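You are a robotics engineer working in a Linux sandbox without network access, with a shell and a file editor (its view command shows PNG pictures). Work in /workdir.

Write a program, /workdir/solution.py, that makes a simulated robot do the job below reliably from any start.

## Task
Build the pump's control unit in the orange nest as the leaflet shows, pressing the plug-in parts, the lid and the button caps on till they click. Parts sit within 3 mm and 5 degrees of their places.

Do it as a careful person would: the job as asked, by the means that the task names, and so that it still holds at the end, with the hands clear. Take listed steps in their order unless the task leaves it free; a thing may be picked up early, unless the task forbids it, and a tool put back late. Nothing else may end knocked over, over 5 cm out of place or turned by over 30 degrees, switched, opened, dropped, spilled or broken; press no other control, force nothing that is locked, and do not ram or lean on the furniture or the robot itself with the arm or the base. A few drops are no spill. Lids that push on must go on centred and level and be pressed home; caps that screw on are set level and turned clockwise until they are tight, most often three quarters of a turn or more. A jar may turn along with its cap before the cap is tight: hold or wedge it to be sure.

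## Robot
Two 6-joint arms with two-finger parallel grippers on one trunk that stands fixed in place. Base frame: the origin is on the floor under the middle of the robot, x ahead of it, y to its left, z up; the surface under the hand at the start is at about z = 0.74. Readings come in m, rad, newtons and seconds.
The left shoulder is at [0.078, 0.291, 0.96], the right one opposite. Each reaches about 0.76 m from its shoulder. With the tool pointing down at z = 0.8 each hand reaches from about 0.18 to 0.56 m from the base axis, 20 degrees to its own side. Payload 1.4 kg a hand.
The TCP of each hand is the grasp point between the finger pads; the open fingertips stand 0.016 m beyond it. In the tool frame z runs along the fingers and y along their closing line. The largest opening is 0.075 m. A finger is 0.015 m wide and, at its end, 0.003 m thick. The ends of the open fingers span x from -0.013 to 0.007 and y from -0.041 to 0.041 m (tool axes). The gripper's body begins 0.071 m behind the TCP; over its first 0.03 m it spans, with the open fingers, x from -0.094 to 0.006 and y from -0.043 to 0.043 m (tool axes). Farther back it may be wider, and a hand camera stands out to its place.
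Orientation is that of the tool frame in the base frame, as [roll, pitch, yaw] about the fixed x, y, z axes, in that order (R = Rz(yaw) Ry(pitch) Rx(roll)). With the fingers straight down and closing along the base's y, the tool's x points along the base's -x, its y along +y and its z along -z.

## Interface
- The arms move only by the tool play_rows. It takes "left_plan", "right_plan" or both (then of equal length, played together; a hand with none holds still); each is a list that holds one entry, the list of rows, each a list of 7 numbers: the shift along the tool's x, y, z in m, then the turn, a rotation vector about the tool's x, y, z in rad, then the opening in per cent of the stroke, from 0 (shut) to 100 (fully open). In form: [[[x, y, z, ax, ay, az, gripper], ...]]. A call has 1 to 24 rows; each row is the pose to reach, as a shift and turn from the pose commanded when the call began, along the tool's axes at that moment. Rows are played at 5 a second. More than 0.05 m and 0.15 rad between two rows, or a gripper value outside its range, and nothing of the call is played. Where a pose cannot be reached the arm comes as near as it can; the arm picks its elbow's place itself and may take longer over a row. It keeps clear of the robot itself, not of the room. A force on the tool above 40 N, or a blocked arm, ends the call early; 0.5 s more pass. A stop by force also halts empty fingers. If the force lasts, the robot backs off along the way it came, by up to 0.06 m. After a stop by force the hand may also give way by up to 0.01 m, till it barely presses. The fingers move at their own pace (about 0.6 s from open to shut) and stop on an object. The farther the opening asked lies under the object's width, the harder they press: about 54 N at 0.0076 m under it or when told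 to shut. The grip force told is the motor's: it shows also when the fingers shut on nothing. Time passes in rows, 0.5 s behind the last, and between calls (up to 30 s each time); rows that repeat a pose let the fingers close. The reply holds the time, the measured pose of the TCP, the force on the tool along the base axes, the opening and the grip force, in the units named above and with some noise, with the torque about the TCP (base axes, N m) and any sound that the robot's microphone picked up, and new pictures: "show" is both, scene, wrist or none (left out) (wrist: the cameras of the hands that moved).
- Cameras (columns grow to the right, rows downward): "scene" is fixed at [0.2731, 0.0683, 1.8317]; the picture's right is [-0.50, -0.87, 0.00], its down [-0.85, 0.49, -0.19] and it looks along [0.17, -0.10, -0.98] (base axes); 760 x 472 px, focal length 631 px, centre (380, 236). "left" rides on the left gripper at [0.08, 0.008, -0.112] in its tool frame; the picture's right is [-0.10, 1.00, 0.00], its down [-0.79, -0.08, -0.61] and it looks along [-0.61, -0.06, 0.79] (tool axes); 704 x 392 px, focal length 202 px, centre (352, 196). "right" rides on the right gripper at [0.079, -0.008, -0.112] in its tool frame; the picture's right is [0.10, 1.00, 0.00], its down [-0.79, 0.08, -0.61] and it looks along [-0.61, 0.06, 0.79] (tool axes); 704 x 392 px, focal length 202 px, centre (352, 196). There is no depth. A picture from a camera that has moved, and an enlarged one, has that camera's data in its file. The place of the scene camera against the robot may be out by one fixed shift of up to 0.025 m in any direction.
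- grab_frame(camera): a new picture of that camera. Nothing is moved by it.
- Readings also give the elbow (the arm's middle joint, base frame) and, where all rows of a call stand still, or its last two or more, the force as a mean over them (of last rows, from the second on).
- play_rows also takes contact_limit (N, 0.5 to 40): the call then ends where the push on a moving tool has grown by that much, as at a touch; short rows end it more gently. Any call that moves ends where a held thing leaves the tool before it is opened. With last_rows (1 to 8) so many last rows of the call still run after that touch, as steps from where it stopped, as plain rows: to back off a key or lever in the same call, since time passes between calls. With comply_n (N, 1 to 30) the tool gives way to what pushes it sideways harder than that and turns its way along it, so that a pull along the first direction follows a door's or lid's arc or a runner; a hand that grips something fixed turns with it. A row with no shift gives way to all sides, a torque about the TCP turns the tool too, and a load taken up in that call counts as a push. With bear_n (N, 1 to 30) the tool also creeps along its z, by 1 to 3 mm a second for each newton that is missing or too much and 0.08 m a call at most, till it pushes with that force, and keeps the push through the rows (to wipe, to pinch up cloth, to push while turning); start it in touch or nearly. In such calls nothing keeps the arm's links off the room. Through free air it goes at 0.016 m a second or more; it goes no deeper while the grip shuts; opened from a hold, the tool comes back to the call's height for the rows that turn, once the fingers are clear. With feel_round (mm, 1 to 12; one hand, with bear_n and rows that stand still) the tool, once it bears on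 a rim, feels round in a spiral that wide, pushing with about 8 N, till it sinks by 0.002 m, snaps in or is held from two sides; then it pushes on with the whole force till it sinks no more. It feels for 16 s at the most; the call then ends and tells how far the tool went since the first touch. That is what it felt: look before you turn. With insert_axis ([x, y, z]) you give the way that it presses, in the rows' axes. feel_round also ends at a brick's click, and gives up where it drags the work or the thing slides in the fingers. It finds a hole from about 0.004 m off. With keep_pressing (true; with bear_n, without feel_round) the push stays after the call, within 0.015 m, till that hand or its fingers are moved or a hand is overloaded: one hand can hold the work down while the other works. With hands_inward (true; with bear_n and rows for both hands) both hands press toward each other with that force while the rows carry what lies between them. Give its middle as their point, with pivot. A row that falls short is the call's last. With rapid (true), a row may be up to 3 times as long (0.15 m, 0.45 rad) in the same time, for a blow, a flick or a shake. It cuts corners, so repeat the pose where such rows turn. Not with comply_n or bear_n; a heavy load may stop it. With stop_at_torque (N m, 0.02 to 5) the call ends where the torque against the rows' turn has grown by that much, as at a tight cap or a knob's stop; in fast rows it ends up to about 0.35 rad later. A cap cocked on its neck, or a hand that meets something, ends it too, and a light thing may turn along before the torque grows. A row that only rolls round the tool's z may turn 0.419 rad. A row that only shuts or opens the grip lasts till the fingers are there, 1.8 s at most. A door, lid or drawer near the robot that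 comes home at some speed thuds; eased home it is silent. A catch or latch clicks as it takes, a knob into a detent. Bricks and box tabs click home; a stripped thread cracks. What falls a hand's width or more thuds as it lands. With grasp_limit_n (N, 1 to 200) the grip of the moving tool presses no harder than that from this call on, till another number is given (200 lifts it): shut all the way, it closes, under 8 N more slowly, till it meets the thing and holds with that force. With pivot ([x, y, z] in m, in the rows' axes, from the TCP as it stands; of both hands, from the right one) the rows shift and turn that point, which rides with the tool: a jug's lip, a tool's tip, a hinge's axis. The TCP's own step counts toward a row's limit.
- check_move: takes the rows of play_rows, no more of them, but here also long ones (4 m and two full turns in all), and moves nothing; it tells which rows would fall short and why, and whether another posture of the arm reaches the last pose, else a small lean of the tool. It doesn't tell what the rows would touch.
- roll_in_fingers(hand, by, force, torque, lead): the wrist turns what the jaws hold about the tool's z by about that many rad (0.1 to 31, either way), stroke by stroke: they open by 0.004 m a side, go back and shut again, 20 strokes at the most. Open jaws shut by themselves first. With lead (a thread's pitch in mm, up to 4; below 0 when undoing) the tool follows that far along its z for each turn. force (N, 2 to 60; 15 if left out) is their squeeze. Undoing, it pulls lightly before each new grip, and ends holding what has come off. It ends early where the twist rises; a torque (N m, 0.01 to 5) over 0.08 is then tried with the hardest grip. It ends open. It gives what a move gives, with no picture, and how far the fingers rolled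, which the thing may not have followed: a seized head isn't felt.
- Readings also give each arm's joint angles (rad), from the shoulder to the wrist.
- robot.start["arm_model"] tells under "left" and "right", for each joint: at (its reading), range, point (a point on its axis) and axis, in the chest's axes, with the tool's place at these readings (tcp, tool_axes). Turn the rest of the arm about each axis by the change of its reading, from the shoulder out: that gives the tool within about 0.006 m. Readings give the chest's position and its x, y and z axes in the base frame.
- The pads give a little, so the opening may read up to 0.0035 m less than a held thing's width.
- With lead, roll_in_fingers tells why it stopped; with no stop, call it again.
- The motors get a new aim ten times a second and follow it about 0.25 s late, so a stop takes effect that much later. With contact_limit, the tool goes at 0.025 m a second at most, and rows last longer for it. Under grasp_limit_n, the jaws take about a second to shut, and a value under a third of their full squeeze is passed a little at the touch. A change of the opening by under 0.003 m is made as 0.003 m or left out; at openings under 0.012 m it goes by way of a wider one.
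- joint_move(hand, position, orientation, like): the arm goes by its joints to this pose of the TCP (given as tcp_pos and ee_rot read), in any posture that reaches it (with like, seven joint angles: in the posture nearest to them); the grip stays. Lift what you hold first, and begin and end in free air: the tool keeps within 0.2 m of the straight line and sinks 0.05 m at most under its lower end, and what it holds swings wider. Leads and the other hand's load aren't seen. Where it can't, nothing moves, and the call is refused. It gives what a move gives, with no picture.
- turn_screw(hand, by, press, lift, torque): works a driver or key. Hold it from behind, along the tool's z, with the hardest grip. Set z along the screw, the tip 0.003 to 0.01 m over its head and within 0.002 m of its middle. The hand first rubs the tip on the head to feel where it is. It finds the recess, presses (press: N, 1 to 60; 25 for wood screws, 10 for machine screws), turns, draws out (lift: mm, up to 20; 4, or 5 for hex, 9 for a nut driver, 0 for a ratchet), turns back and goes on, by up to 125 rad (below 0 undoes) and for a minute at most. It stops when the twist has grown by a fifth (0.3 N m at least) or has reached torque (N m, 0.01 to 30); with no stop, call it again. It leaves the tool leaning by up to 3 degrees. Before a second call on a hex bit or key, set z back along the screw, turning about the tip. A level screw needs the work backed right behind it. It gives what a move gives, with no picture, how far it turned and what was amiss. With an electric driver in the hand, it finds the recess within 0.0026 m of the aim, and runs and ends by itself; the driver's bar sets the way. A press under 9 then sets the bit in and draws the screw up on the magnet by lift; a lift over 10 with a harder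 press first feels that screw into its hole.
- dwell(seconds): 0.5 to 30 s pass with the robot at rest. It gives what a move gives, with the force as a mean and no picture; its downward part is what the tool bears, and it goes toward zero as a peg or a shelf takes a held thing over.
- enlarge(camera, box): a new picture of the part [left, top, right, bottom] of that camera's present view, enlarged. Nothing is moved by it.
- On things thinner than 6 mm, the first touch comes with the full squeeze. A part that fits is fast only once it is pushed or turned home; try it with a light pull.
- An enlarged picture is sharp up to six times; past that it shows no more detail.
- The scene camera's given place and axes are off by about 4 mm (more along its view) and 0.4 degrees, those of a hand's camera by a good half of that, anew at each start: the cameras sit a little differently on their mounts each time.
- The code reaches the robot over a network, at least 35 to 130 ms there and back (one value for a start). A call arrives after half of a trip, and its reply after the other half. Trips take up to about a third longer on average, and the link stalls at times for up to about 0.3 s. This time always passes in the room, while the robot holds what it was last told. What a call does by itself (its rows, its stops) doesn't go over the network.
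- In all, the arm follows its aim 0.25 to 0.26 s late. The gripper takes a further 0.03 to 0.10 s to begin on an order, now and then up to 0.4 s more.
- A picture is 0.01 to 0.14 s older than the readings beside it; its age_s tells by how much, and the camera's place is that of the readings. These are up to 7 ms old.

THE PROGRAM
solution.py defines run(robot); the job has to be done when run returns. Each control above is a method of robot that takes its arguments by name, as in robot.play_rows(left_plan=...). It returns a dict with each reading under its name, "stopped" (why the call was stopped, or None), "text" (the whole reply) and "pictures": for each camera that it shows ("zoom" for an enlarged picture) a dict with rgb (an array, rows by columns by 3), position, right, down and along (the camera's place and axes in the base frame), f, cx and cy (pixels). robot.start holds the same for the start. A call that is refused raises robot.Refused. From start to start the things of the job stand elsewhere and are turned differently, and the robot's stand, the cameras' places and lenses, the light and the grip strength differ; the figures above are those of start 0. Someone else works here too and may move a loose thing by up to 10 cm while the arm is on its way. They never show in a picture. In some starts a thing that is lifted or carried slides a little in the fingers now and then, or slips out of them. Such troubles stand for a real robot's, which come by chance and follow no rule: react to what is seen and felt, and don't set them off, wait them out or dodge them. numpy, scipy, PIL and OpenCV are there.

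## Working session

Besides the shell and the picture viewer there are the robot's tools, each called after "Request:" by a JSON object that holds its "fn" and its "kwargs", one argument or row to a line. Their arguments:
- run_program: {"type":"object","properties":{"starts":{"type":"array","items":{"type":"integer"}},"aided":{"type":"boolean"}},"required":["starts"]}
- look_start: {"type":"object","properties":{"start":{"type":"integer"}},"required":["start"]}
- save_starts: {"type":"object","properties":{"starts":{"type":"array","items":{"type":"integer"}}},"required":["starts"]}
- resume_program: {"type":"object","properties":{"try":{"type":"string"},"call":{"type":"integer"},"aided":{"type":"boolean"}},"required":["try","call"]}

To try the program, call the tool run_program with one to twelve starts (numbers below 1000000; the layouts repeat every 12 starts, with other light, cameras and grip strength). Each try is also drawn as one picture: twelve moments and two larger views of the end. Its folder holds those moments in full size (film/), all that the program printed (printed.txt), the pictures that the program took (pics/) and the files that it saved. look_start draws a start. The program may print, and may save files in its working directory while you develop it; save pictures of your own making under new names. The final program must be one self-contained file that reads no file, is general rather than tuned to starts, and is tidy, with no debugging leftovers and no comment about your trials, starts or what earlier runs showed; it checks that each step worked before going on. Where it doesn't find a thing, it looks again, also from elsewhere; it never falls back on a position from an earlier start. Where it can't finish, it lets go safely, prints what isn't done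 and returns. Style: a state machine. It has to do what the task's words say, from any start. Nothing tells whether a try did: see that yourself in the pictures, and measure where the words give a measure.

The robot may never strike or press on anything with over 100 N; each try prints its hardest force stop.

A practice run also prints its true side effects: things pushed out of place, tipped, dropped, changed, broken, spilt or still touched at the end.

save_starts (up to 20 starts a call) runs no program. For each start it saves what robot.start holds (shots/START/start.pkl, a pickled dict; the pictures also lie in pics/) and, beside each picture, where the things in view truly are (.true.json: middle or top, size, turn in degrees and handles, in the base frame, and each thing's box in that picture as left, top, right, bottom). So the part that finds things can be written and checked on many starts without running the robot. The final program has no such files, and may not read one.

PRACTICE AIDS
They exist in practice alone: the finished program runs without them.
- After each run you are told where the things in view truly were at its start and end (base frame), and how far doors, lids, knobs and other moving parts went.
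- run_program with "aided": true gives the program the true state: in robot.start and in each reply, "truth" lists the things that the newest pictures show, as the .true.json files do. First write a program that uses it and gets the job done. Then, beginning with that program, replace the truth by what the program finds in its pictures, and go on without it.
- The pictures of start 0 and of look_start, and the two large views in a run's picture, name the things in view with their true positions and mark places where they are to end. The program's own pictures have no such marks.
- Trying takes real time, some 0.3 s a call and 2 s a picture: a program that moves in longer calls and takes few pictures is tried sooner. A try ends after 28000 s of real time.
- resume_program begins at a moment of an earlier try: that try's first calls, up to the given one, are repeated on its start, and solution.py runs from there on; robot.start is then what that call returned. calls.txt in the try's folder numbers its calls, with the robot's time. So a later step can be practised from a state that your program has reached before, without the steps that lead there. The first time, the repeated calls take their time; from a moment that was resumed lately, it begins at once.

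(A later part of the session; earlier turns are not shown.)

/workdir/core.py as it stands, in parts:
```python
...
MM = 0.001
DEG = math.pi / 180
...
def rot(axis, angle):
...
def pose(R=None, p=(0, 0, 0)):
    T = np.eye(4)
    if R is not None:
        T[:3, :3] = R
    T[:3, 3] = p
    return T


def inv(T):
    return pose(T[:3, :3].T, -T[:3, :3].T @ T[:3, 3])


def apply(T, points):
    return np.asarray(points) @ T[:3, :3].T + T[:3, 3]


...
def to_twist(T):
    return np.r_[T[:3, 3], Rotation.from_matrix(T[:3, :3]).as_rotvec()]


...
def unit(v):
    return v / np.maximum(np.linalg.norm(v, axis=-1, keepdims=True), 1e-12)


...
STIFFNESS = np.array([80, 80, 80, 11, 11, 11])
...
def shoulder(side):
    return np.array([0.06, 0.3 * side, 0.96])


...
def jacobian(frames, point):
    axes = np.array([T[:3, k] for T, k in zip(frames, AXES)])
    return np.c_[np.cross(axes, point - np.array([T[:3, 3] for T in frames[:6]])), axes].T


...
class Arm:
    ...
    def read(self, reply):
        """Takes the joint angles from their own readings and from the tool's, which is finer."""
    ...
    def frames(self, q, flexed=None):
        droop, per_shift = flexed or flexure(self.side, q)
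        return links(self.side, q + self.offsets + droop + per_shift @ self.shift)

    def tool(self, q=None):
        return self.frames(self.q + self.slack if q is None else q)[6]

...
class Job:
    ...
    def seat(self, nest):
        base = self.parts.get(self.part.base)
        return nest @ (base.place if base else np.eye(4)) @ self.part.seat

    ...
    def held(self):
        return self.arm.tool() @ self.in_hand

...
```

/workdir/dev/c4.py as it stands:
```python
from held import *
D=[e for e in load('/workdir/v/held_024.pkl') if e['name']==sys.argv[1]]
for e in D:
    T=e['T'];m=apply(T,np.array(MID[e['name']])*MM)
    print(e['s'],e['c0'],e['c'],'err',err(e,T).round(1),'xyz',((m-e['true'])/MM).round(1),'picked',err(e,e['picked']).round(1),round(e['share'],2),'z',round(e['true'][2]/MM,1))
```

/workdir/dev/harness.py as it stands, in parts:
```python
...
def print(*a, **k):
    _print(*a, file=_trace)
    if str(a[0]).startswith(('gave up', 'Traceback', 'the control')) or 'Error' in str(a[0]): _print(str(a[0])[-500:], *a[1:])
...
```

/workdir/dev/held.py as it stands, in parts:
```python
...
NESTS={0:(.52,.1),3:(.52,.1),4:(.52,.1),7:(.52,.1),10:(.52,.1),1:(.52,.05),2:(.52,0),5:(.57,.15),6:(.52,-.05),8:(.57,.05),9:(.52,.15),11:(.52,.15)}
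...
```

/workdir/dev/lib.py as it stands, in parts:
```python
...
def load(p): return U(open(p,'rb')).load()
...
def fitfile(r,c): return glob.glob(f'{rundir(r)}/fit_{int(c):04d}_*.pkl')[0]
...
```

View /workdir/v/o.png

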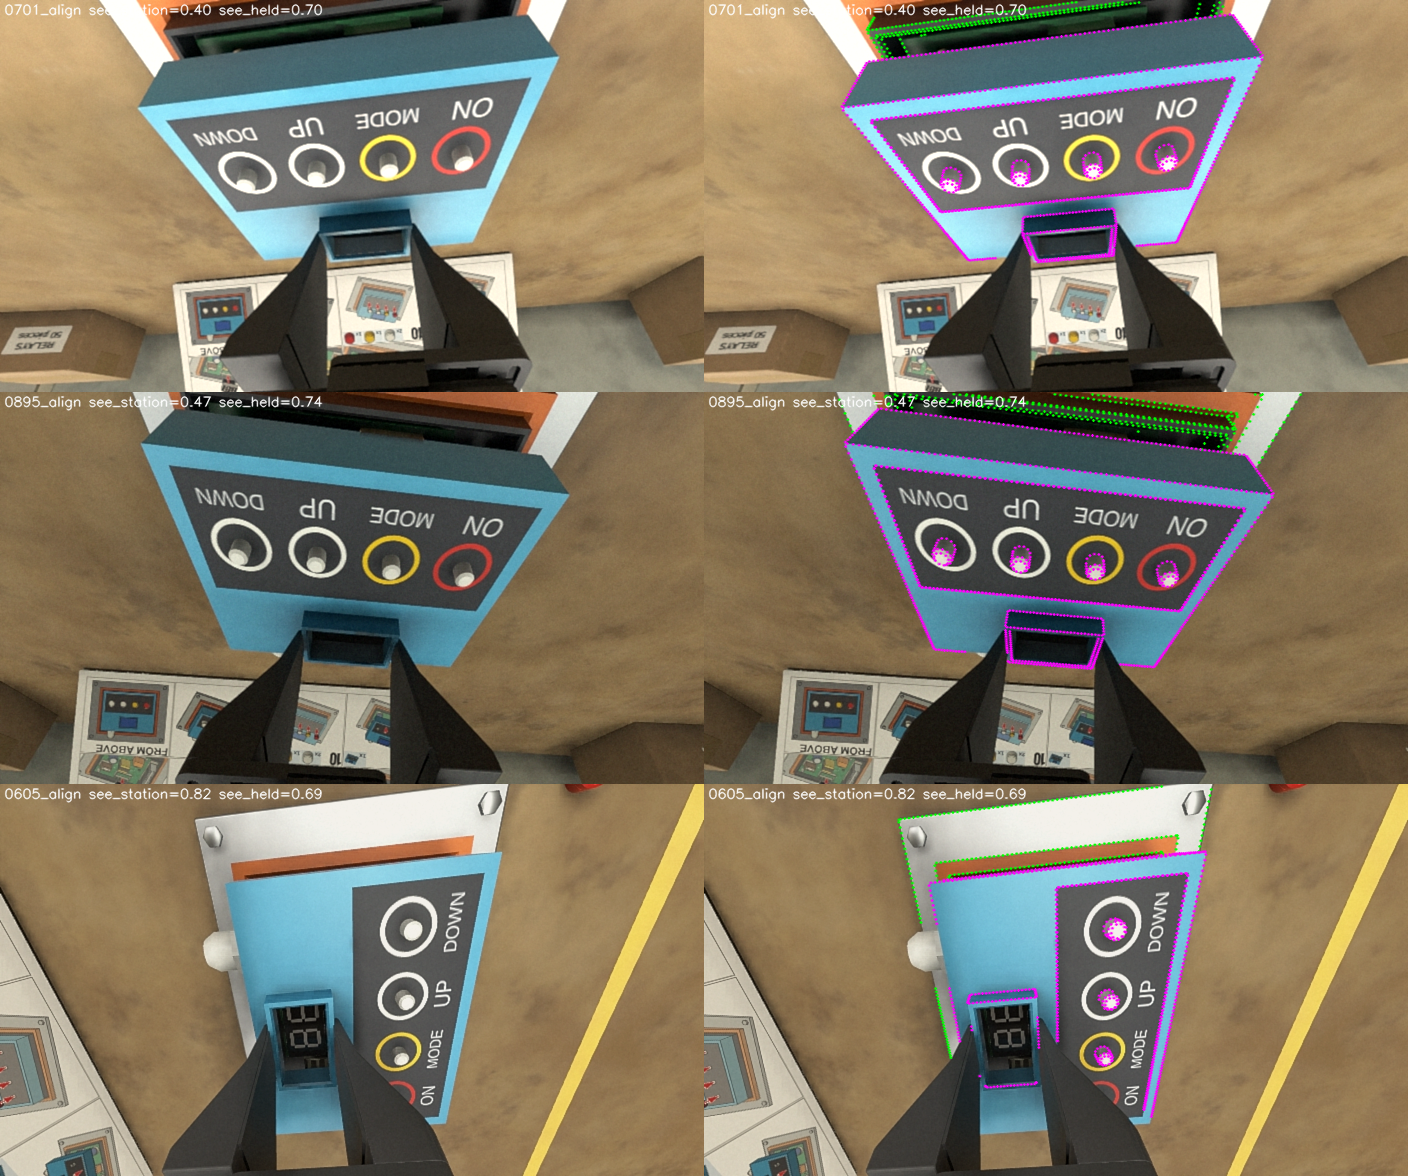

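```bash
cd /workdir/dev && cat > c5.py <<'EOF'
from held import *
for s,a,b in ((29,634,716),(30,884,909),(24,569,590),(26,592,610),(33,670,692),(27,520,545),(34,505,535),(25,703,730),(28,670,685),(35,600,615)):
    d=f'/workdir/runs/024_start{s}';log={l[0]:l[3] for l in pickle.load(open(d+'/log.pkl','rb'))[0]}
    N=pose(rot('z',-90*DEG),(*NESTS[s%12],0.7484))
    print('==',s,[l.strip()[:90] for l in open(d+'/trace.txt') if 'SEAT' in l and ' 81' in l.split('SEAT')[1][:16] and ('w=48' in l or 'w=30' in l)][-1:])
    for c in range(a,b):
        t={x['name']:x for x in log.get(c,{}).get('truth',[]) or []}
        if 'blue lid' in t and glob.glob(f'{d}/fit_{c:04d}_*'):
            pic,fs=load(fitfile('024_start%d'%s,c));st=[x for x in fs if x[7]=='see_station' and len(x[0])>1];h=[x for x in fs if x[7]=='see_held']
            txt=''
            if st and h:
                S=max(st,key=lambda x:x[6][1]);o=to_twist(inv(S[6][0]@pose(None,(0,0,.014)))@h[0][6][0]);txt=f'seen {o[:3]/MM} {o[3:]/DEG} st {S[6][1]:.2f} st z {S[6][0][2,3]/MM:.1f}'
            L=t['blue lid'];print(c,'true',((apply(inv(N),np.array(L['centre']))/MM)-(0,9.5,37)).round(1),'size',(np.array(L['size'])/MM).round(1),'case',(apply(inv(N),np.array(t['black case']['centre']))/MM).round(1) if 'black case' in t else '',txt)
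EOF
python3 c5.py
```

```text
== 29 ['left w=48 [331 154 794] tilt 25 q [-22  20 126  28 -24 -74] -> SEAT [588 152 817] tilt 25 ']
634 true [ 2.  -4.5 43.6] size [136. 122.  46.] case [0.  0.  9.6] 
635 true [ 2.  -4.5 43.6] size [136. 122.  46.] case [0.  0.  9.6] seen [ 1.91 -4.58 44.25] [ 0.44 -0.49 -0.42] st 0.50 st z 747.3
647 true [ 1.   3.5 14.6] size [136. 122.  46.] case [0.  0.  9.6] seen [ 1.37  3.8  15.8 ] [ 0.53 -0.55  0.03] st 0.47 st z 747.4
652 true [1.  5.5 5.6] size [136. 122.  46.] case [0.  0.  9.6] 
653 true [1.  5.5 5.6] size [136. 122.  46.] case [0.  0.  9.6] 
656 true [ 2.   5.5 18.6] size [136. 122.  46.] case [0.  1.  9.6] seen [ 1.4   4.79 19.47] [0.33 0.08 0.16] st 0.40 st z 748.0
668 true [ 3.   5.5 10.6] size [136. 122.  46.] case [0.  1.  9.6] seen [ 2.69  4.87 10.93] [-0.17  0.09 -0.31] st 0.39 st z 748.1
679 true [ 1.   5.5 10.6] size [136. 122.  46.] case [0.  1.  9.6] seen [ 0.59  4.76 11.39] [ 0.85  0.4  -0.13] st 0.37 st z 747.5
690 true [ 2.   5.5 10.6] size [136. 122.  46.] case [0.  1.  9.6] seen [ 2.43  4.59 11.01] [ 0.43  0.19 -0.27] st 0.35 st z 747.4
701 true [ 1.   5.5 10.6] size [136. 122.  46.] case [0.  1.  9.6] seen [ 1.08  4.46 11.21] [ 1.11  0.14 -0.07] st 0.35 st z 747.2
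707 true [1.  5.5 4.6] size [136. 122.  46.] case [0.  1.  9.6] 
708 true [1.  5.5 4.6] size [136. 122.  46.] case [0.  1.  9.6] 
715 true [2.  5.5 4.6] size [136. 122.  46.] case [0.  1.  9.6] 
== 30 ['right w=48 [ 570 -260  795] tilt 20 q [ 2 54 66 43 16 42] -> SEAT [539 -47 817] tilt 20 q ']
884 true [-2.  -0.5 44.6] size [136. 122.  46.] case [0.  0.  9.6] 
885 true [-2.  -0.5 44.6] size [136. 122.  46.] case [0.  0.  9.6] seen [-0.03 -0.02 44.14] [0.28 0.72 0.4 ] st 0.49 st z 748.9
893 true [-3.   1.5 12.6] size [136. 122.  46.] case [0.  0.  9.6] seen [-2.26  1.54 12.84] [0.82 0.62 0.15] st 0.47 st z 748.3
895 true [-3.   2.5 12.6] size [136. 122.  46.] case [0.  0.  9.6] seen [-1.79  2.85 13.32] [ 1.32  0.62 -0.08] st 0.47 st z 747.7
900 true [-3.   2.5  5.6] size [136. 122.  46.] case [0.  0.  9.6] 
901 true [-3.   2.5  5.6] size [136. 122.  46.] case [0.  0.  9.6] 
908 true [-2.   3.5  4.6] size [136. 122.  46.] case [0.  1.  9.6] 
== 24 ['left w=30 [ 335 -102  795] tilt -10 q [-64  62  55  64   8 -79] -> SEAT [548 100 817] tilt']
569 true [ 0.  -4.5 38.6] size [136. 122.  46.] case [1.  0.  9.6] 
570 true [ 0.  -4.5 38.6] size [136. 122.  46.] case [1.  0.  9.6] seen [-0.5  -4.16 39.84] [-0.52  1.31  0.09] st 0.80 st z 749.0
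576 true [ 1.  -0.5  8.6] size [136. 122.  46.] case [1.  0.  9.6] seen [0.97 0.22 9.11] [ 0.75  0.61 -0.07] st 0.78 st z 749.0
585 true [ 1.  -0.5 -0.4] size [136. 122.  46.] case [1.  0.  9.6] 
588 true [ 1.  -0.5 -0.4] size [136. 122.  46.] case [1.  0.  9.6] 
== 26 ['right w=48 [ 368 -446  794] tilt 30 q [-19  29 113  40 -28 -93] -> SEAT [539   2 816] tilt']
593 true [ 3.  -1.5 43.6] size [136. 122.  46.] case [-0.  -1.   9.6] 
594 true [ 3.  -1.5 43.6] size [136. 122.  46.] case [-0.  -1.   9.6] seen [ 4.85 -0.72 43.48] [-0.38  0.32 -0.07] st 0.56 st z 748.8
598 true [-2.   0.5 11.6] size [136. 122.  46.] case [-0.  -1.   9.6] seen [-0.53  1.39 11.32] [0.38 0.81 0.22] st 0.43 st z 748.9
607 true [ 0.  -0.5 -0.4] size [136. 122.  46.] case [0.  0.  9.6] 
== 33 ['left w=30 [306 -35 794] tilt -5 q [-55  57  64  65   1  -8] -> SEAT [548 150 816] tilt -5 ']
670 true [ 1.   2.5 44.6] size [136. 122.  46.] case [0.  0.  9.6] 
671 true [ 1.   2.5 44.6] size [136. 122.  46.] case [0.  0.  9.6] seen [ 1.11  4.21 46.38] [ 1.2   2.01 -0.49] st 0.47 st z 746.9
682 true [-1.  -0.5  8.6] size [136. 122.  46.] case [ 0.  -1.   9.6] seen [0.28 0.47 9.59] [ 0.14 -0.87  0.18] st 0.57 st z 747.9
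691 true [-1.  -0.5 -0.4] size [136. 122.  46.] case [0.  0.  9.6] 
== 27 ['left w=30 [331 -80 794] tilt -5 q [-63  48  81  47   4 -95] -> SEAT [548  99 816] tilt -5 ']
522 true [ 0.  -2.5 41.6] size [136. 122.  46.] case [0.  0.  9.6] 
523 true [ 0.  -2.5 41.6] size [136. 122.  46.] case [0.  0.  9.6] seen [-3.22 -1.21 41.07] [ 0.22 -0.09 -0.56] st 0.43 st z 749.0
530 true [-1.  -0.5  7.6] size [136. 122.  46.] case [0.  0.  9.6] seen [-0.43  0.69  9.08] [0.42 0.66 0.  ] st 0.39 st z 748.8
533 true [ 1.   1.5 11.6] size [136. 122.  46.] case [0.  0.  9.6] seen [ 1.67  2.   11.75] [ 0.44 -0.72 -0.04] st 0.61 st z 748.0
535 true [-2.   2.5  9.6] size [136. 122.  46.] case [0.  0.  9.6] seen [-1.16  3.52 10.64] [ 0.71 -0.06 -0.03] st 0.42 st z 748.3
537 true [0.  1.5 9.6] size [136. 122.  46.] case [0.  0.  9.6] seen [ 0.17  2.78 10.39] [ 0.49 -0.07  0.17] st 0.46 st z 748.4
== 34 ['left w=30 [299  -8 795] tilt -15 q [-62  48  84  58  11 -54] -> SEAT [549  98 817] tilt -1']
505 true [ 2.  -4.5 42.6] size [136. 122.  46.] case [ 0.  -1.   9.6] 
506 true [ 2.  -4.5 42.6] size [136. 122.  46.] case [ 0.  -1.   9.6] seen [ 0.72 -3.46 42.82] [-0.15  0.9  -0.06] st 0.81 st z 748.8
518 true [-3.  -0.5  7.6] size [136. 122.  46.] case [0.  0.  9.6] seen [-4.    0.21  8.02] [-0.31  3.71 -0.22] st 0.75 st z 748.9
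526 true [0.  0.5 9.6] size [136. 122.  46.] case [ 0.  -1.   9.6] seen [0.07 1.39 9.61] [1.37 0.25 0.  ] st 0.65 st z 748.7
534 true [ 0.  -1.5 -0.4] size [136. 122.  46.] case [ 0.  -1.   9.6] 
== 25 ['left w=30 [351 290 795] tilt -15 q [-11  36 106  51   8 -31] -> SEAT [548  48 817] tilt -1']
703 true [-3.  -2.5 41.6] size [136. 122.  46.] case [0.  1.  9.6] 
704 true [-3.  -2.5 41.6] size [136. 122.  46.] case [0.  1.  9.6] seen [-3.81 -1.62 41.99] [-0.45  1.33  0.18] st 0.84 st z 748.4
716 true [ 2.   2.5 12.6] size [136. 122.  46.] case [0.  0.  9.6] seen [ 2.18  3.73 13.36] [ 0.8  -0.57 -0.03] st 0.88 st z 748.1
721 true [ 0.   2.5 12.6] size [136. 122.  46.] case [0.  0.  9.6] seen [ 0.34  2.81 13.23] [ 0.06 -0.05  0.1 ] st 0.81 st z 748.4
== 28 ['left w=30 [ 344 -136  801] tilt -9 q [-66  64  50  63   9 -99] -> SEAT [549 100 817] tilt ']
671 true [-2.  -0.5 38.6] size [136. 122.  46.] case [0.  0.  9.6] 
672 true [-2.  -0.5 38.6] size [136. 122.  46.] case [0.  0.  9.6] seen [-1.96 -0.38 39.56] [-0.17  1.55  0.07] st 0.59 st z 749.4
675 true [ 0.   2.5 10.6] size [136. 122.  46.] case [0.  0.  9.6] seen [ 0.19  3.94 11.68] [0.77 0.45 0.02] st 0.75 st z 747.9
684 true [ 0.   0.5 -0.4] size [136. 122.  46.] case [0.  1.  9.6] 
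== 35 ['left w=30 [302  -2 794] tilt -5 q [-60  35 105  40   6 -98] -> SEAT [547 148 816] tilt -5 ']
601 true [-1.  -2.5 43.6] size [136. 122.  46.] case [0.  1.  9.6] 
602 true [-1.  -2.5 43.6] size [136. 122.  46.] case [0.  1.  9.6] seen [-1.02 -1.64 43.98] [-0.32  1.19 -0.15] st 0.36 st z 747.7
605 true [ 1.   0.5 10.6] size [136. 122.  46.] case [0.  1.  9.6] seen [ 1.33  1.75 10.97] [0.49 0.27 0.15] st 0.82 st z 747.4
614 true [ 1.  -0.5 -0.4] size [136. 122.  46.] case [1.  0.  9.6] 
```

```bash
cd /workdir/dev && cat > c6.py <<'EOF'
from held import *
s=32;d=f'/workdir/runs/024_start{s}';log={l[0]:l for l in pickle.load(open(d+'/log.pkl','rb'))[0]}
job=load(f'{d}/state_0707.pkl')[0];arm=job.arm;seat=job.seat(job.station)
N=pose(rot('z',-90*DEG),(*NESTS[s%12],0.7484))
for c in range(706,728):
    l=log[c];r=l[3]
    if 'left_joint angles' in r:
        arm.read(r);o=to_twist(inv(seat)@arm.tool(arm.q)@job.in_hand)
        print(c,l[1],len(l[2].get('left_plan',[[]])[0]),o[:3]/MM,o[3:]/DEG,np.degrees(arm.q),r['left_contact_force'])
    t={x['name']:x for x in r.get('truth',[]) or []}
    if 'blue lid' in t: print('     true',((apply(inv(N),np.array(t['blue lid']['centre']))/MM)-(0,9,37)).round(1),{k:v for k,v in t['blue lid'].items() if k not in('centre','size','name','box')}, [(k,v['centre']) for k,v in t.items() if k in('capacitor',)])
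EOF
python3 c6.py
```

```text
706 play_rows 4 [ 0.64 -3.55 42.42] [-0.16  0.14  0.05] [-27.98  62.88  37.8   51.53  14.52  24.01] [-2.8, 0.7, -1.0]
     true [ 3.  -5.  42.6] {'yaw': -90.0, 'tilt': 0, 'foot_top_z': [0.805, 0.851]} [('capacitor', [0.543, 0.006, 0.774])]
     true [ 3.  -5.  42.6] {'yaw': -90.0, 'tilt': 0, 'foot_top_z': [0.805, 0.851]} [('capacitor', [0.543, 0.006, 0.774])]
     true [ 3.  -5.  42.6] {'yaw': -90.0, 'tilt': 0, 'foot_top_z': [0.805, 0.851]} [('capacitor', [0.543, 0.006, 0.774])]
709 play_rows 6 [ 2.61  5.58 21.43] [ 1.23 -0.42 -0.26] [-27.76  63.43  41.86  45.28  14.39  23.46] [-0.4, -0.9, 2.8]
     true [ 4.   3.  22.6] {'yaw': -90.0, 'tilt': 1, 'foot_top_z': [0.783, 0.832]} [('capacitor', [0.543, 0.006, 0.774])]
710 play_rows 7 [ 0.36  7.58 20.66] [0.8  0.09 0.11] [-27.58  65.29  38.26  47.63  14.71  23.5 ] [0.6, -1.3, 2.6]
     true [ 1.   6.  21.6] {'yaw': -90.0, 'tilt': 1, 'foot_top_z': [0.783, 0.831]} [('capacitor', [0.543, 0.006, 0.774])]
711 play_rows 2 [ 1.51 10.82 26.34] [ 1.23 -0.16  0.11] [-27.52  65.84  36.02  48.82  14.66  23.46] [-4.3, 2.3, -0.5]
     true [ 3.   9.  27.6] {'yaw': -90.0, 'tilt': 1, 'foot_top_z': [0.788, 0.837]} [('capacitor', [0.544, 0.006, 0.774])]
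     true [ 3.   9.  27.6] {'yaw': -90.0, 'tilt': 1, 'foot_top_z': [0.789, 0.838]} [('capacitor', [0.544, 0.006, 0.774])]
713 play_rows 7 [ 2.1  10.44 26.95] [ 3.07 -1.88  0.64] [-27.34  60.47  46.89  41.05  14.22  24.12] [-0.2, 0.8, 0.9]
     true [ 2.   8.  27.6] {'yaw': -89.0, 'tilt': 3, 'foot_top_z': [0.785, 0.841]} [('capacitor', [0.544, 0.006, 0.774])]
714 play_rows 7 [ 3.23 10.43 25.32] [ 2.46 -1.76  0.25] [-27.36  61.82  44.51  42.62  13.88  23.86] [-2.4, 1.9, 1.8]
     true [ 3.   9.  27.6] {'yaw': -90.0, 'tilt': 3, 'foot_top_z': [0.785, 0.84]} [('capacitor', [0.544, 0.006, 0.774])]
715 play_rows 2 [ 3.59 10.8  26.37] [ 2.42 -1.8   0.28] [-27.35  62.04  43.82  43.11  13.85  23.91] [-2.0, 1.5, -0.5]
     true [ 3.   9.  27.6] {'yaw': -90.0, 'tilt': 3, 'foot_top_z': [0.786, 0.84]} [('capacitor', [0.544, 0.006, 0.774])]
     true [ 3.   9.  27.6] {'yaw': -90.0, 'tilt': 3, 'foot_top_z': [0.786, 0.84]} [('capacitor', [0.544, 0.006, 0.774])]
717 play_rows 7 [ 4.47 10.92 25.21] [ 2.3  -0.78  0.39] [-27.78  63.54  41.05  44.96  14.86  23.98] [1.0, 0.2, 4.7]
     true [ 4.   9.  26.6] {'yaw': -90.0, 'tilt': 2, 'foot_top_z': [0.787, 0.838]} [('capacitor', [0.544, 0.006, 0.774])]
718 play_rows 2 [ 4.52 11.2  25.51] [ 2.31 -0.9   0.38] [-27.73  63.53  41.02  44.94  14.75  23.98] [-2.8, 1.6, 0.7]
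     true [ 4.  10.  26.6] {'yaw': -90.0, 'tilt': 2, 'foot_top_z': [0.787, 0.838]} [('capacitor', [0.544, 0.006, 0.774])]
     true [ 4.  10.  26.6] {'yaw': -90.0, 'tilt': 2, 'foot_top_z': [0.787, 0.838]} [('capacitor', [0.544, 0.006, 0.774])]
720 play_rows 7 [ 4.17 10.9  26.4 ] [ 3.64 -0.86  0.75] [-28.    60.98  46.11  41.32  15.63  24.22] [0.6, -0.1, 2.0]
     true [ 3.   9.  28.6] {'yaw': -89.0, 'tilt': 3, 'foot_top_z': [0.787, 0.84]} [('capacitor', [0.544, 0.006, 0.774])]
721 play_rows 2 [ 4.67 11.13 26.86] [ 3.54 -0.86  0.76] [-28.01  61.32  45.31  41.87  15.6   24.27] [-3.3, 2.1, -1.3]
     true [ 4.   9.  28.6] {'yaw': -89.0, 'tilt': 3, 'foot_top_z': [0.787, 0.84]} [('capacitor', [0.544, 0.006, 0.774])]
     true [ 4.  10.  28.6] {'yaw': -89.0, 'tilt': 3, 'foot_top_z': [0.787, 0.841]} [('capacitor', [0.544, 0.006, 0.774])]
723 play_rows 7 [ 7.25 13.75 22.83] [ 3.45 -1.11  0.03] [-27.98  62.67  43.63  42.02  15.    23.71] [-1.2, 0.8, 5.5]
     true [ 6.  11.  25.6] {'yaw': -90.0, 'tilt': 1, 'foot_top_z': [0.786, 0.836]} [('capacitor', [0.544, 0.006, 0.774])]
724 play_rows 7 [ 6.76 13.63 22.75] [ 3.06 -1.04  0.47] [-27.91  63.41  42.09  43.3   15.07  24.11] [0.5, -0.3, 3.4]
     true [ 6.  11.  25.6] {'yaw': -89.0, 'tilt': 1, 'foot_top_z': [0.786, 0.836]} [('capacitor', [0.544, 0.006, 0.774])]
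725 play_rows 7 [ 6.77 13.79 21.86] [ 2.95 -1.2   0.53] [-27.84  63.55  42.    43.28  14.9   24.19] [3.0, 0.0, 6.3]
     true [ 6.  11.  24.6] {'yaw': -89.0, 'tilt': 1, 'foot_top_z': [0.785, 0.836]} [('capacitor', [0.544, 0.006, 0.774])]
726 play_rows 2 [ 6.94 15.32 25.32] [ 3.07 -1.26  0.59] [-27.78  63.87  40.63  44.2   14.9   24.19] [-2.7, 1.5, -0.9]
     true [ 6.  12.  27.6] {'yaw': -89.0, 'tilt': 2, 'foot_top_z': [0.788, 0.839]} [('capacitor', [0.544, 0.006, 0.774])]
     true [ 6.  12.  27.6] {'yaw': -89.0, 'tilt': 2, 'foot_top_z': [0.788, 0.839]} [('capacitor', [0.544, 0.006, 0.774])]
```

```bash
cd /workdir && for d in runs/019* runs/022* runs/024*; do grep -H -B8 'move interrupted' $d/trace.txt | grep -v ' fit ' | awk -v d=$d '/\] (carry|align|insert|pick|set_down|press|push_home)/{s=$0} /move interrupted/{sub(/.*trace.txt./,"",s); sub(/.*interrupted: /,""); print d, s, "|", substr($0,1,70)}'; done | cut -c6-170; echo; grep -h 'pressed.*True' runs/024*/trace.txt | sort | uniq -c; for p in lid 'red cap' 'yellow cap' 'first white' 'second white'; do echo $p $(for d in runs/024*; do awk -v p="$p" '/^\[/{on=index($0,p)>0} on&&/pressed.*True/{printf "%s ", $2}' $d/trace.txt; done); done
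```

```text
022_start14 [116 250s 240r] carry heat sink | stopped in row 9 (left hand): the held thing left the tool; the comman
022_start14 [175 381s 388r] carry heat sink | stopped in row 13 (left hand): the held thing left the tool; the comma
022_start15 [96 217s 209r] carry case | stopped in row 10 (left hand): the held thing left the tool; the comma
022_start18 [1182 2234s 2663r] pick relay | stopped in row 9 (left hand): the force on the tool passed its limit a
022_start18 [1273 2399s 2836r] pick relay | stopped in row 13 (left hand): the force on the tool passed its limit 
022_start18 [1273 2399s 2836r] pick relay | stopped in row 24 (left hand): the arm was blocked (hand on something 
022_start18 [1273 2399s 2836r] pick relay | stopped in row 12 (left hand): the arm was blocked (hand on something 
022_start18 [1383 2612s 3068r] pick display | stopped in row 17 (left hand): the arm was blocked; the commanded pose
022_start18 [1383 2612s 3068r] pick display | stopped in row 7 (left hand): the arm was blocked (forearm on the robo
022_start18 [1383 2612s 3068r] pick display | stopped in row 3 (left hand): the arm was blocked (forearm on the robo
022_start18 [1383 2612s 3068r] pick display | stopped in row 2 (left hand): the arm was blocked (forearm on the robo
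022_start18 [1383 2612s 3068r] pick display | stopped in row 3 (left hand): the arm was blocked (forearm on the robo
022_start18 [1383 2612s 3068r] pick display | stopped in row 2 (left hand): the arm was blocked (forearm on the robo
022_start18 [1383 2612s 3068r] pick display | stopped in row 3 (left hand): the arm was blocked (forearm on the robo
022_start18 [1383 2612s 3068r] pick display | stopped in row 22 (left hand): the arm was blocked (hand on something 
022_start20 [1499 2828s 3631r] align display | stopped in row 5 (left hand): the force on the tool passed its limit a
024_start26 [223 444s 561r] carry capacitor | stopped in row 5 (right hand): the held thing left the tool; the comma
024_start29 [618 1228s 1540r] carry lid | stopped in row 7 (left hand): the held thing left the tool; the comman
024_start31 [147 312s 374r] carry case | stopped in row 10 (left hand): the held thing left the tool; the comma
024_start31 [298 589s 723r] carry relay | stopped in row 6 (right hand): the held thing left the tool; the comma
024_start31 [605 1189s 1541r] carry red cap | stopped in row 6 (right hand): the held thing left the tool; the comma
024_start35 [417 813s 1042r] carry fuse carrier | stopped in row 16 (right hand): the held thing left the tool; the comm

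      1    pressed 12 True
     21    pressed 13 True
     52    pressed 19 True
      1    pressed 25 True
      6    pressed 7 True
lid 19 19 19 19 19 13 19 13 19
red cap 13 13 13 13 13 13 13 7
yellow cap 7 13 13 7 13 13 7 13
first white 13 13 13 7 13
second white 13 19 7 25 12 13 13
```

```bash
cd /workdir/dev && python3 c4.py 'heat sink' | awk '{print}' | cut -c1-110; cd ..; grep -h -A1 'plan heat sink' runs/024*/trace.txt | grep 'w=' | cut -c1-150
```

```text
24 138 142 err [ 0.6 -0.3 -0.5] xyz [ 0.5 -0.1 -0.7] picked [ 0.2 -1.  -0.6] 0.51 z 825.8
24 138 145 err [0.1 0.2 0.5] xyz [-0.5 -0.2  0. ] picked [-0.3 -0.5  0.3] 0.51 z 782.9
24 138 156 err [ 0.4 -0.6  0.2] xyz [-0.2  0.3 -0.7] picked [ 0.  -1.3 -0.1] 0.53 z 784.0
25 233 237 err [ 0.5 -0.3  0.3] xyz [ 0.3 -0.1 -0.5] picked [ 0.9 -1.7 -0. ] 0.55 z 826.1
25 233 247 err [0.1 0.3 0.4] xyz [0.4 0.3 0. ] picked [ 0.4 -1.1  0.1] 0.54 z 782.3
25 233 250 err [ 0.  -0.2 -0.2] xyz [-0.2 -0.2 -0.1] picked [ 0.3 -1.6 -0.5] 0.56 z 782.3
25 233 252 err [ 0.1  0.2 -0.1] xyz [-0.1  0.3  0. ] picked [ 0.4 -1.1 -0.4] 0.57 z 782.3
26 163 167 err [0.6 0.1 0.5] xyz [ 0.5  0.2 -0.5] picked [ 0.1 -1.   0.4] 0.59 z 825.1
26 163 175 err [ 0.5 -0.6 -0.1] xyz [-0.1 -0.3 -0.7] picked [ 0.1 -1.6 -0.2] 0.59 z 783.4
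27 139 143 err [ 0.4 -0.6 -0.3] xyz [ 0.3  0.3 -0.7] picked [-0.4 -0.9 -0.2] 0.55 z 826.5
27 139 147 err [ 0.6  0.  -0.2] xyz [ 0.2 -0.3 -0.5] picked [-0.1 -0.2 -0.2] 0.6 z 784.6
28 143 147 err [ 0.  -0.3 -0.1] xyz [-0.2  0.2 -0.2] picked [ 0.5 -0.2 -0.7] 0.57 z 820.5
28 143 150 err [ 0.5 -0.2  0.2] xyz [ 0.2 -0.3 -0.5] picked [ 0.9 -0.1 -0.2] 0.51 z 785.6
28 143 155 err [ 0.1  0.1 -0.2] xyz [0.2 0.2 0. ] picked [ 0.6  0.2 -0.5] 0.57 z 783.0
28 155 159 err [-11.3  -5.7   1.2] xyz [-12.3  -0.3  -3.3] picked [-12.   -6.   -1.4] 0.6 z 826.3
28 155 162 err [-10.3  -5.8   0. ] xyz [-11.2   0.6  -3.7] picked [-11.5  -6.   -2.4] 0.33 z 786.3
28 162 166 err [-0.3 -6.6  1.1] xyz [-1.7 -1.  -6.4] picked [-1.3 -6.5  1. ] 0.65 z 830.9
28 162 169 err [-0.6 -6.3  0.5] xyz [-1.9 -0.4 -6.1] picked [-1.3 -6.3  0.5] 0.58 z 789.2
28 162 172 err [-1.2 -6.4  0.2] xyz [-2.5 -0.  -6. ] picked [-1.8 -6.4  0.2] 0.59 z 789.2
28 162 178 err [-0.3 -6.9 -0.1] xyz [-1.7  0.2 -6.7] picked [-1.  -6.9 -0.2] 0.6 z 799.0
28 162 182 err [-0.  -7.1 -0.6] xyz [-1.4  0.6 -6.9] picked [-0.2 -7.  -0.7] 0.37 z 790.7
28 162 185 err [ 0.  -7.3 -0.4] xyz [-1.4  0.4 -7.1] picked [-0.3 -7.2 -0.3] 0.35 z 790.5
28 185 189 err [-4.5 -3.9  0.3] xyz [-5.2  0.  -2.9] picked [-1.9 -2.1  0. ] 0.6 z 823.4
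28 185 194 err [-3.3 -4.  -0.8] xyz [-4.   1.  -3.3] picked [-1.3 -2.4 -0.8] 0.43 z 785.7
28 185 205 err [-3.4 -4.  -0.1] xyz [-4.1  0.3 -3.2] picked [-2.1 -2.5 -0.1] 0.42 z 784.6
28 185 216 err [-3.2 -3.3  0. ] xyz [-3.7  0.2 -2.6] picked [-2.3 -1.8  0. ] 0.41 z 784.8
28 216 220 err [ 0.6  2.9 -0.3] xyz [0.8 0.2 2.8] picked [-3.2  1.4 -0.2] 0.41 z 819.4
28 216 224 err [ 0.2  2.7 -0.1] xyz [0.4 0.1 2.7] picked [-3.5  1.3  0. ] 0.42 z 791.3
28 216 227 err [ 0.6  2.5 -0. ] xyz [0.7 0.  2.4] picked [-3.3  1.4  0.1] 0.47 z 791.2
28 227 231 err [ 8.6 13.6 -8.4] xyz [11.3  9.  11. ] picked [ 6.  13.7 -8.6] 0.69 z 813.6
28 227 239 err [ 8.1 13.8 -8.4] xyz [10.   8.9 12.1] picked [ 5.7 14.4 -8.5] 0.7 z 786.9
28 227 242 err [ 8.6 13.1 -8.3] xyz [10.6  8.8 11.2] picked [ 6.1 14.3 -8.5] 0.7 z 786.7
28 227 245 err [ 8.5 13.3 -7.8] xyz [10.2  8.2 11.7] picked [ 5.8 14.6 -8. ] 0.67 z 786.5
28 227 248 err [ 9.9 12.2 -7.8] xyz [11.6  8.3 10.2] picked [ 6.1 14.5 -8. ] 0.29 z 786.7
28 271 275 err [ 1.4 -0.9 -1.1] xyz [ 1.1 -0.1 -1.7] picked [ 1.5 -1.8 -1.2] 0.54 z 824.6
28 271 280 err [ 1.  -0.6 -0.7] xyz [ 0.7 -0.1 -1.2] picked [ 1.1 -1.4 -0.8] 0.47 z 784.4
28 271 282 err [ 0.6 -1.  -0.6] xyz [ 0.6  0.4 -1.1] picked [ 0.7 -1.8 -0.7] 0.51 z 784.5
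29 121 125 err [-0.6 -0.5 -0.4] xyz [-0.7  0.5  0.1] picked [ 0.1 -0.1 -0.7] 0.6 z 823.9
29 121 135 err [-0.2  0.1  0.3] xyz [-0.1 -0.3  0.2] picked [0.6 0.4 0.2] 0.62 z 782.9
29 152 156 err [ 0.  -0.4 -0.1] xyz [-0.2  0.1 -0.3] picked [-6.3  0.2 -1.1] 0.63 z 815.1
29 152 160 err [-0.6  0.   0.4] xyz [-0.4 -0.4  0.4] picked [-6.8  0.8 -0.6] 0.63 z 781.0
30 146 150 err [ 0.7 -0.5 -0.9] xyz [ 0.1  0.9 -0.8] picked [ 3.7  1.  -0.6] 0.58 z 827.2
30 146 162 err [-0.3  0.1 -0.4] xyz [-0.2  0.4  0.3] picked [ 2.7  1.6 -0.1] 0.54 z 780.6
30 146 164 err [ 0.1 -0.2 -0.5] xyz [-0.1  0.5 -0.2] picked [ 3.3  1.3 -0.1] 0.57 z 784.8
31 189 194 err [ 0.1 -0.1 -0.4] xyz [ 0.4 -0.  -0.1] picked [ 0.2 -0.3 -0.5] 0.59 z 824.2
31 189 197 err [ 0.1 -0.6 -0.4] xyz [ 0.4  0.4 -0.4] picked [ 0.1 -0.8 -0.6] 0.53 z 782.3
32 231 235 err [ 0.2  0.1 -0.6] xyz [ 0.2  0.6 -0.1] picked [ 0.6  0.2 -0.5] 0.56 z 823.0
32 231 247 err [-0.2 -0.1  0.2] xyz [-0.2 -0.2  0.1] picked [0.2 0.  0.2] 0.55 z 783.8
32 231 258 err [ 0.4 -0.2 -0.3] xyz [ 0.2  0.3 -0.4] picked [ 0.8 -0.1 -0.6] 0.49 z 783.3
32 231 269 err [0.2 0.2 0.4] xyz [ 0.3 -0.4  0.1] picked [ 0.7  0.4 -0.1] 0.51 z 781.7
32 231 275 err [-0.4 -0.5  0.2] xyz [-0.6 -0.2 -0.1] picked [ 0.1 -0.3 -0.3] 0.49 z 790.6
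32 231 285 err [0.1 0.1 0.1] xyz [ 0.1 -0.1  0. ] picked [ 0.8  0.4 -0.5] 0.55 z 782.3
33 152 156 err [ 1.1 -0.1 -0.4] xyz [ 0.3 -0.5 -1. ] picked [ 1.2 -0.2 -0.7] 0.51 z 827.1
33 152 161 err [ 0.1 -0.1 -0.2] xyz [ 0.2 -0.  -0.2] picked [ 0.2 -0.1 -0.5] 0.52 z 782.3
34 159 163 err [ 0.9 -0.1  0.3] xyz [-0.4 -0.3 -0.8] picked [ 0.7 -0.9  0.1] 0.52 z 824.3
34 159 168 err [ 0.4 -0.7 -0.1] xyz [ 0.1  0.4 -0.7] picked [ 0.1 -1.5 -0.3] 0.57 z 782.4
34 159 177 err [-0.  -0.4 -0.3] xyz [ 0.3  0.3 -0.2] picked [-0.3 -1.2 -0.6] 0.56 z 782.4
35 147 151 err [-0.2  0.  -0.2] xyz [0.2 0.1 0.2] picked [-0.1  0.7 -0.6] 0.8 z 824.1
35 147 159 err [0.2 0.1 0.5] xyz [-0.5 -0.1 -0.1] picked [0.2 0.7 0.2] 0.7 z 782.8
      left w=14 [624 465 760] tilt 30 q [17 67 54 28 -5 -9] -> bench up=1.0 [368 306 760] tilt 30 q [ 10  25 130  18 -32 -82]
      left w=60 [369 300 778] tilt 0 q [  3  32 113  35  -2  14] -> SEAT [520 154 790] tilt 0 q [-22  60  58  61  -2 -70]
      left w=60 [665 199 760] tilt 35 q [-9 68 53 23 -4 -8] -> bench up=1.0 [364 325 760] tilt 35 q [ -3  18 148 -13  23  35]
      left w=60 [371 331 778] tilt -5 q [ 11  34 109  40  -2  27] -> SEAT [519 101 790] tilt -5 q [-18  55  69  54  -5 105]
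      left w=60 [596 137 760] tilt 30 q [-20  67  52  40  20  41] -> bench up=1.0 [362 300 760] tilt 30 q [  1  19 145 -12  -1   0]
      left w=60 [368 301 778] tilt -10 q [ 1 42 97 53 -1  1] -> SEAT [521  51 790] tilt -10 q [-20  61  57  60 -10 111]
      left w=60 [474 484 778] tilt 0 q [ 21  55  70  51  -2 -45] -> SEAT [520 155 790] tilt 0 q [-23  56  64  56  -1 -65]
      left w=14 [601 239 779] tilt 20 q [-7 62 56 41  6 12] -> SEAT [515 152 791] tilt 20 q [-19  45  85  29   6  13]
      left w=14 [589 223 750] tilt 43 q [-12  50  97  -9  16  12] -> SEAT [502 138 761] tilt 42 q [-25  39 115 -15  18  14]
      left w=60 [488 391 778] tilt 0 q [  7  51  78  49   0 -62] -> SEAT [522 154 790] tilt 0 q [-23  60  58  60   0 -72]
      left w=14 [418 529 780] tilt 15 q [ 32  45  87  49 -15 -90] -> SEAT [564 203 791] tilt 15 q [-11  62  53  52   3   9]
      left w=14 [565 203 797] tilt 17 q [-11  59  58  48   3   9] -> SEAT [564 203 791] tilt 20 q [-11  56  65  40   4   9]
      left w=60 [628 171 760] tilt 35 q [-11  65  58  26 -13 -23] -> bench up=1.0 [332 140 760] tilt 35 q [-38  21 144 -12  23  31]
      right w=14 [340 136 779] tilt 20 q [57 56 68 38 12 29] -> SEAT [515   4 791] tilt 20 q [ 34  63  50  48 -10 -35]
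      left w=60 [300 308 778] tilt 0 q [ 12  15 140  26   0  75] -> SEAT [519 155 790] tilt 0 q [-23  61  56  63   0 -71]
      left w=14 [532 434 779] tilt 20 q [14 51 77 35 12 33] -> SEAT [565 102 791] tilt 20 q [-23  62  52  46   8  21]
      left w=60 [282 308 778] tilt 0 q [ -4  18 136  27   1 -32] -> SEAT [520 205 790] tilt 0 q [-17  57  64  60   1 -76]
      left w=14 [621 313 760] tilt 30 q [ 1 63 61 30  9 24] -> bench up=1.0 [338 306 760] tilt 30 q [ 12  23 135  20 -32 -77]
      left w=60 [339 298 778] tilt -0 q [  4  29 118  35  -2  20] -> SEAT [520 154 790] tilt 0 q [-21  63  53  67  -2 -65]
      left w=60 [604 318 779] tilt 20 q [ 2 65 50 46 -2 -7] -> SEAT [519 206 791] tilt 20 q [-10  52  72  53 -19 -78]
```

```bash
cd /workdir/dev && cat > c7.py <<'EOF'
from held import *
rows=[]
for d in sorted(glob.glob('/workdir/runs/024_*')):
    L=open(d+'/trace.txt').read().split('\n')
    for i,l in enumerate(L):
        m=re.match(r'\[(\d+) .*\] insert (.*)',l)
        if not m: continue
        job=load(f'{d}/state_{int(m[1]):04d}.pkl')[0];arm=job.arm;T=job.step.target
        nums=lambda s:np.array([float(x) for x in re.findall(r'-?\d+\.?\d*',s)])
        off=nums([x for x in L[:i] if x.startswith('   off')][-1]);low=nums(next(x for x in L[i:] if 'lowered' in x));bo=[x for x in L[i:] if 'borne' in x][0]
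        foot=job.held()[:3,3];fr=arm.frames(arm.q)
        J=jacobian(fr,foot)[:3];C=J@np.diag(1/STIFFNESS)@J.T;v=C[:2,2]/C[2,2]
        R=T[:2,:2];o=R@off[:2];lo=R@low[:2];u=unit(v)
        radial=unit(np.r_[foot[:2]-shoulder(arm.side)[:2]])
        rows.append((d[-2:],m[2],job.part.tries['attempts'],np.degrees(np.arccos(-arm.tool()[2,2])),v@radial,np.cross(radial,v),o@radial,np.cross(radial,o),lo@radial,np.cross(radial,lo),low[2]-job.part.kind.entry/MM,'True' in bo or (not job.part.kind.clicks and nums(bo)[2]<3),off[6]))
for r in rows:
    if not r[11] and 'cap' not in r[1].split(): print('%s %-12s %d lean %2.0f slide %5.2f %5.2f | off %5.1f %5.1f | lowered %5.1f %5.1f dz %5.1f %s gap %.0f'%r)
for lo,hi in ((-9,0.5),(0.5,0.8),(0.8,1.1),(1.1,9)):
    R=[r for r in rows if lo<=r[4]<hi and 'cap' not in r[1].split()]
    print(lo,hi,len(R),'ok',sum(r[11] for r in R),'radial off of ok',np.sort([r[6] for r in R if r[11]]).round(1))
EOF
python3 c7.py 2>&1 | grep -v Deprec | grep -v 'rows.app'
```

```text
24 display      1 lean  5 slide  0.61 -0.14 | off  -0.3  -0.7 | lowered   0.5   0.3 dz  -2.3 False gap 7
25 capacitor    1 lean  6 slide  0.60 -0.16 | off   1.0   0.4 | lowered   2.5   0.7 dz  -1.5 False gap 10
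28 heat sink    3 lean 51 slide  0.95 -0.01 | off   0.0  -0.4 | lowered   6.9  -2.0 dz   4.2 False gap 6
28 display      1 lean  5 slide  0.60 -0.15 | off   0.6  -0.1 | lowered   1.5   0.6 dz  -1.6 False gap 6
29 board        1 lean  5 slide  0.64 -0.13 | off   0.6   0.1 | lowered   2.6  -0.0 dz   0.9 False gap 6
29 relay        1 lean  1 slide  0.61 -0.15 | off   0.6   0.2 | lowered   0.5  -1.2 dz   0.1 False gap 6
29 lid          1 lean 24 slide  0.75 -0.00 | off   0.8   0.0 | lowered   4.5  -1.1 dz   0.8 False gap 10
29 lid          2 lean 24 slide  0.75  0.00 | off   1.1   0.5 | lowered   5.0   0.8 dz   0.2 False gap 7
30 board        2 lean 26 slide  0.87 -0.07 | off  -5.1  -8.5 | lowered  -5.6 -10.4 dz  -3.2 False gap -0
30 board        3 lean 28 slide  0.89 -0.07 | off  -5.7  -8.4 | lowered  -3.2 -10.6 dz  -3.4 False gap 1
30 board        4 lean 29 slide  0.90 -0.07 | off  -5.8  -8.7 | lowered  -2.3 -11.4 dz  -3.1 False gap 0
30 board        5 lean 31 slide  0.91 -0.06 | off  -3.0  -9.9 | lowered  -2.0 -11.6 dz  -3.2 False gap 2
30 board        8 lean 32 slide  0.92 -0.03 | off   0.2   0.6 | lowered   4.2   0.1 dz  -1.0 False gap 5
30 fuse carrier 1 lean  6 slide  0.69  0.15 | off   0.3  -0.1 | lowered  -1.0   1.0 dz  -2.8 False gap 4
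30 display      1 lean 15 slide  0.60  0.18 | off   1.2   0.4 | lowered   1.6  -0.2 dz  -0.9 False gap 6
30 lid          1 lean 20 slide  0.64  0.00 | off   0.9   0.1 | lowered   2.7   0.1 dz   0.1 False gap 7
31 lid          1 lean 13 slide  0.57 -0.27 | off   0.4  -0.9 | lowered   6.1  -2.4 dz   9.6 False gap 16
32 heat sink    1 lean 20 slide  0.74  0.00 | off   0.6   0.0 | lowered   2.4   1.3 dz  -0.4 False gap 5
32 lid          1 lean 33 slide  0.72  0.01 | off   8.4  -1.5 | lowered  15.6  -0.1 dz  13.0 False gap 20
32 lid          3 lean 44 slide  0.83  0.00 | off   3.3   3.9 | lowered   5.3   2.6 dz  -0.4 False gap 8
-9 0.5 6 ok 6 radial off of ok [-0.6 -0.3 -0.2  0.2  0.6  0.9]
0.5 0.8 92 ok 79 radial off of ok [-0.9 -0.8 -0.8 -0.8 -0.7 -0.7 -0.7 -0.7 -0.6 -0.6 -0.5 -0.5 -0.5 -0.5 -0.5 -0.4 -0.4 -0.4 -0.4 -0.4 -0.4 -0.4 -0.3 -0.3 -0.3 -0.2 -0.2 -0.2 -0.1 -0.1 -0.1 -0.1 -0.1 -0.1 -0.  -0.  -0.   0.   0.
  0.1  0.1  0.1  0.1  0.1  0.1  0.1  0.2  0.2  0.2  0.2  0.2  0.2  0.2  0.2  0.3  0.3  0.3  0.3  0.3  0.4  0.4  0.4  0.4  0.4  0.5  0.5  0.5  0.5  0.6  0.6  0.6  0.6  0.6  0.6  0.7  0.8  0.8  0.9
  1. ]
0.8 1.1 13 ok 6 radial off of ok [-0.9 -0.7 -0.7 -0.4  0.2  0.7]
1.1 9 0 ok 0 radial off of ok []
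```

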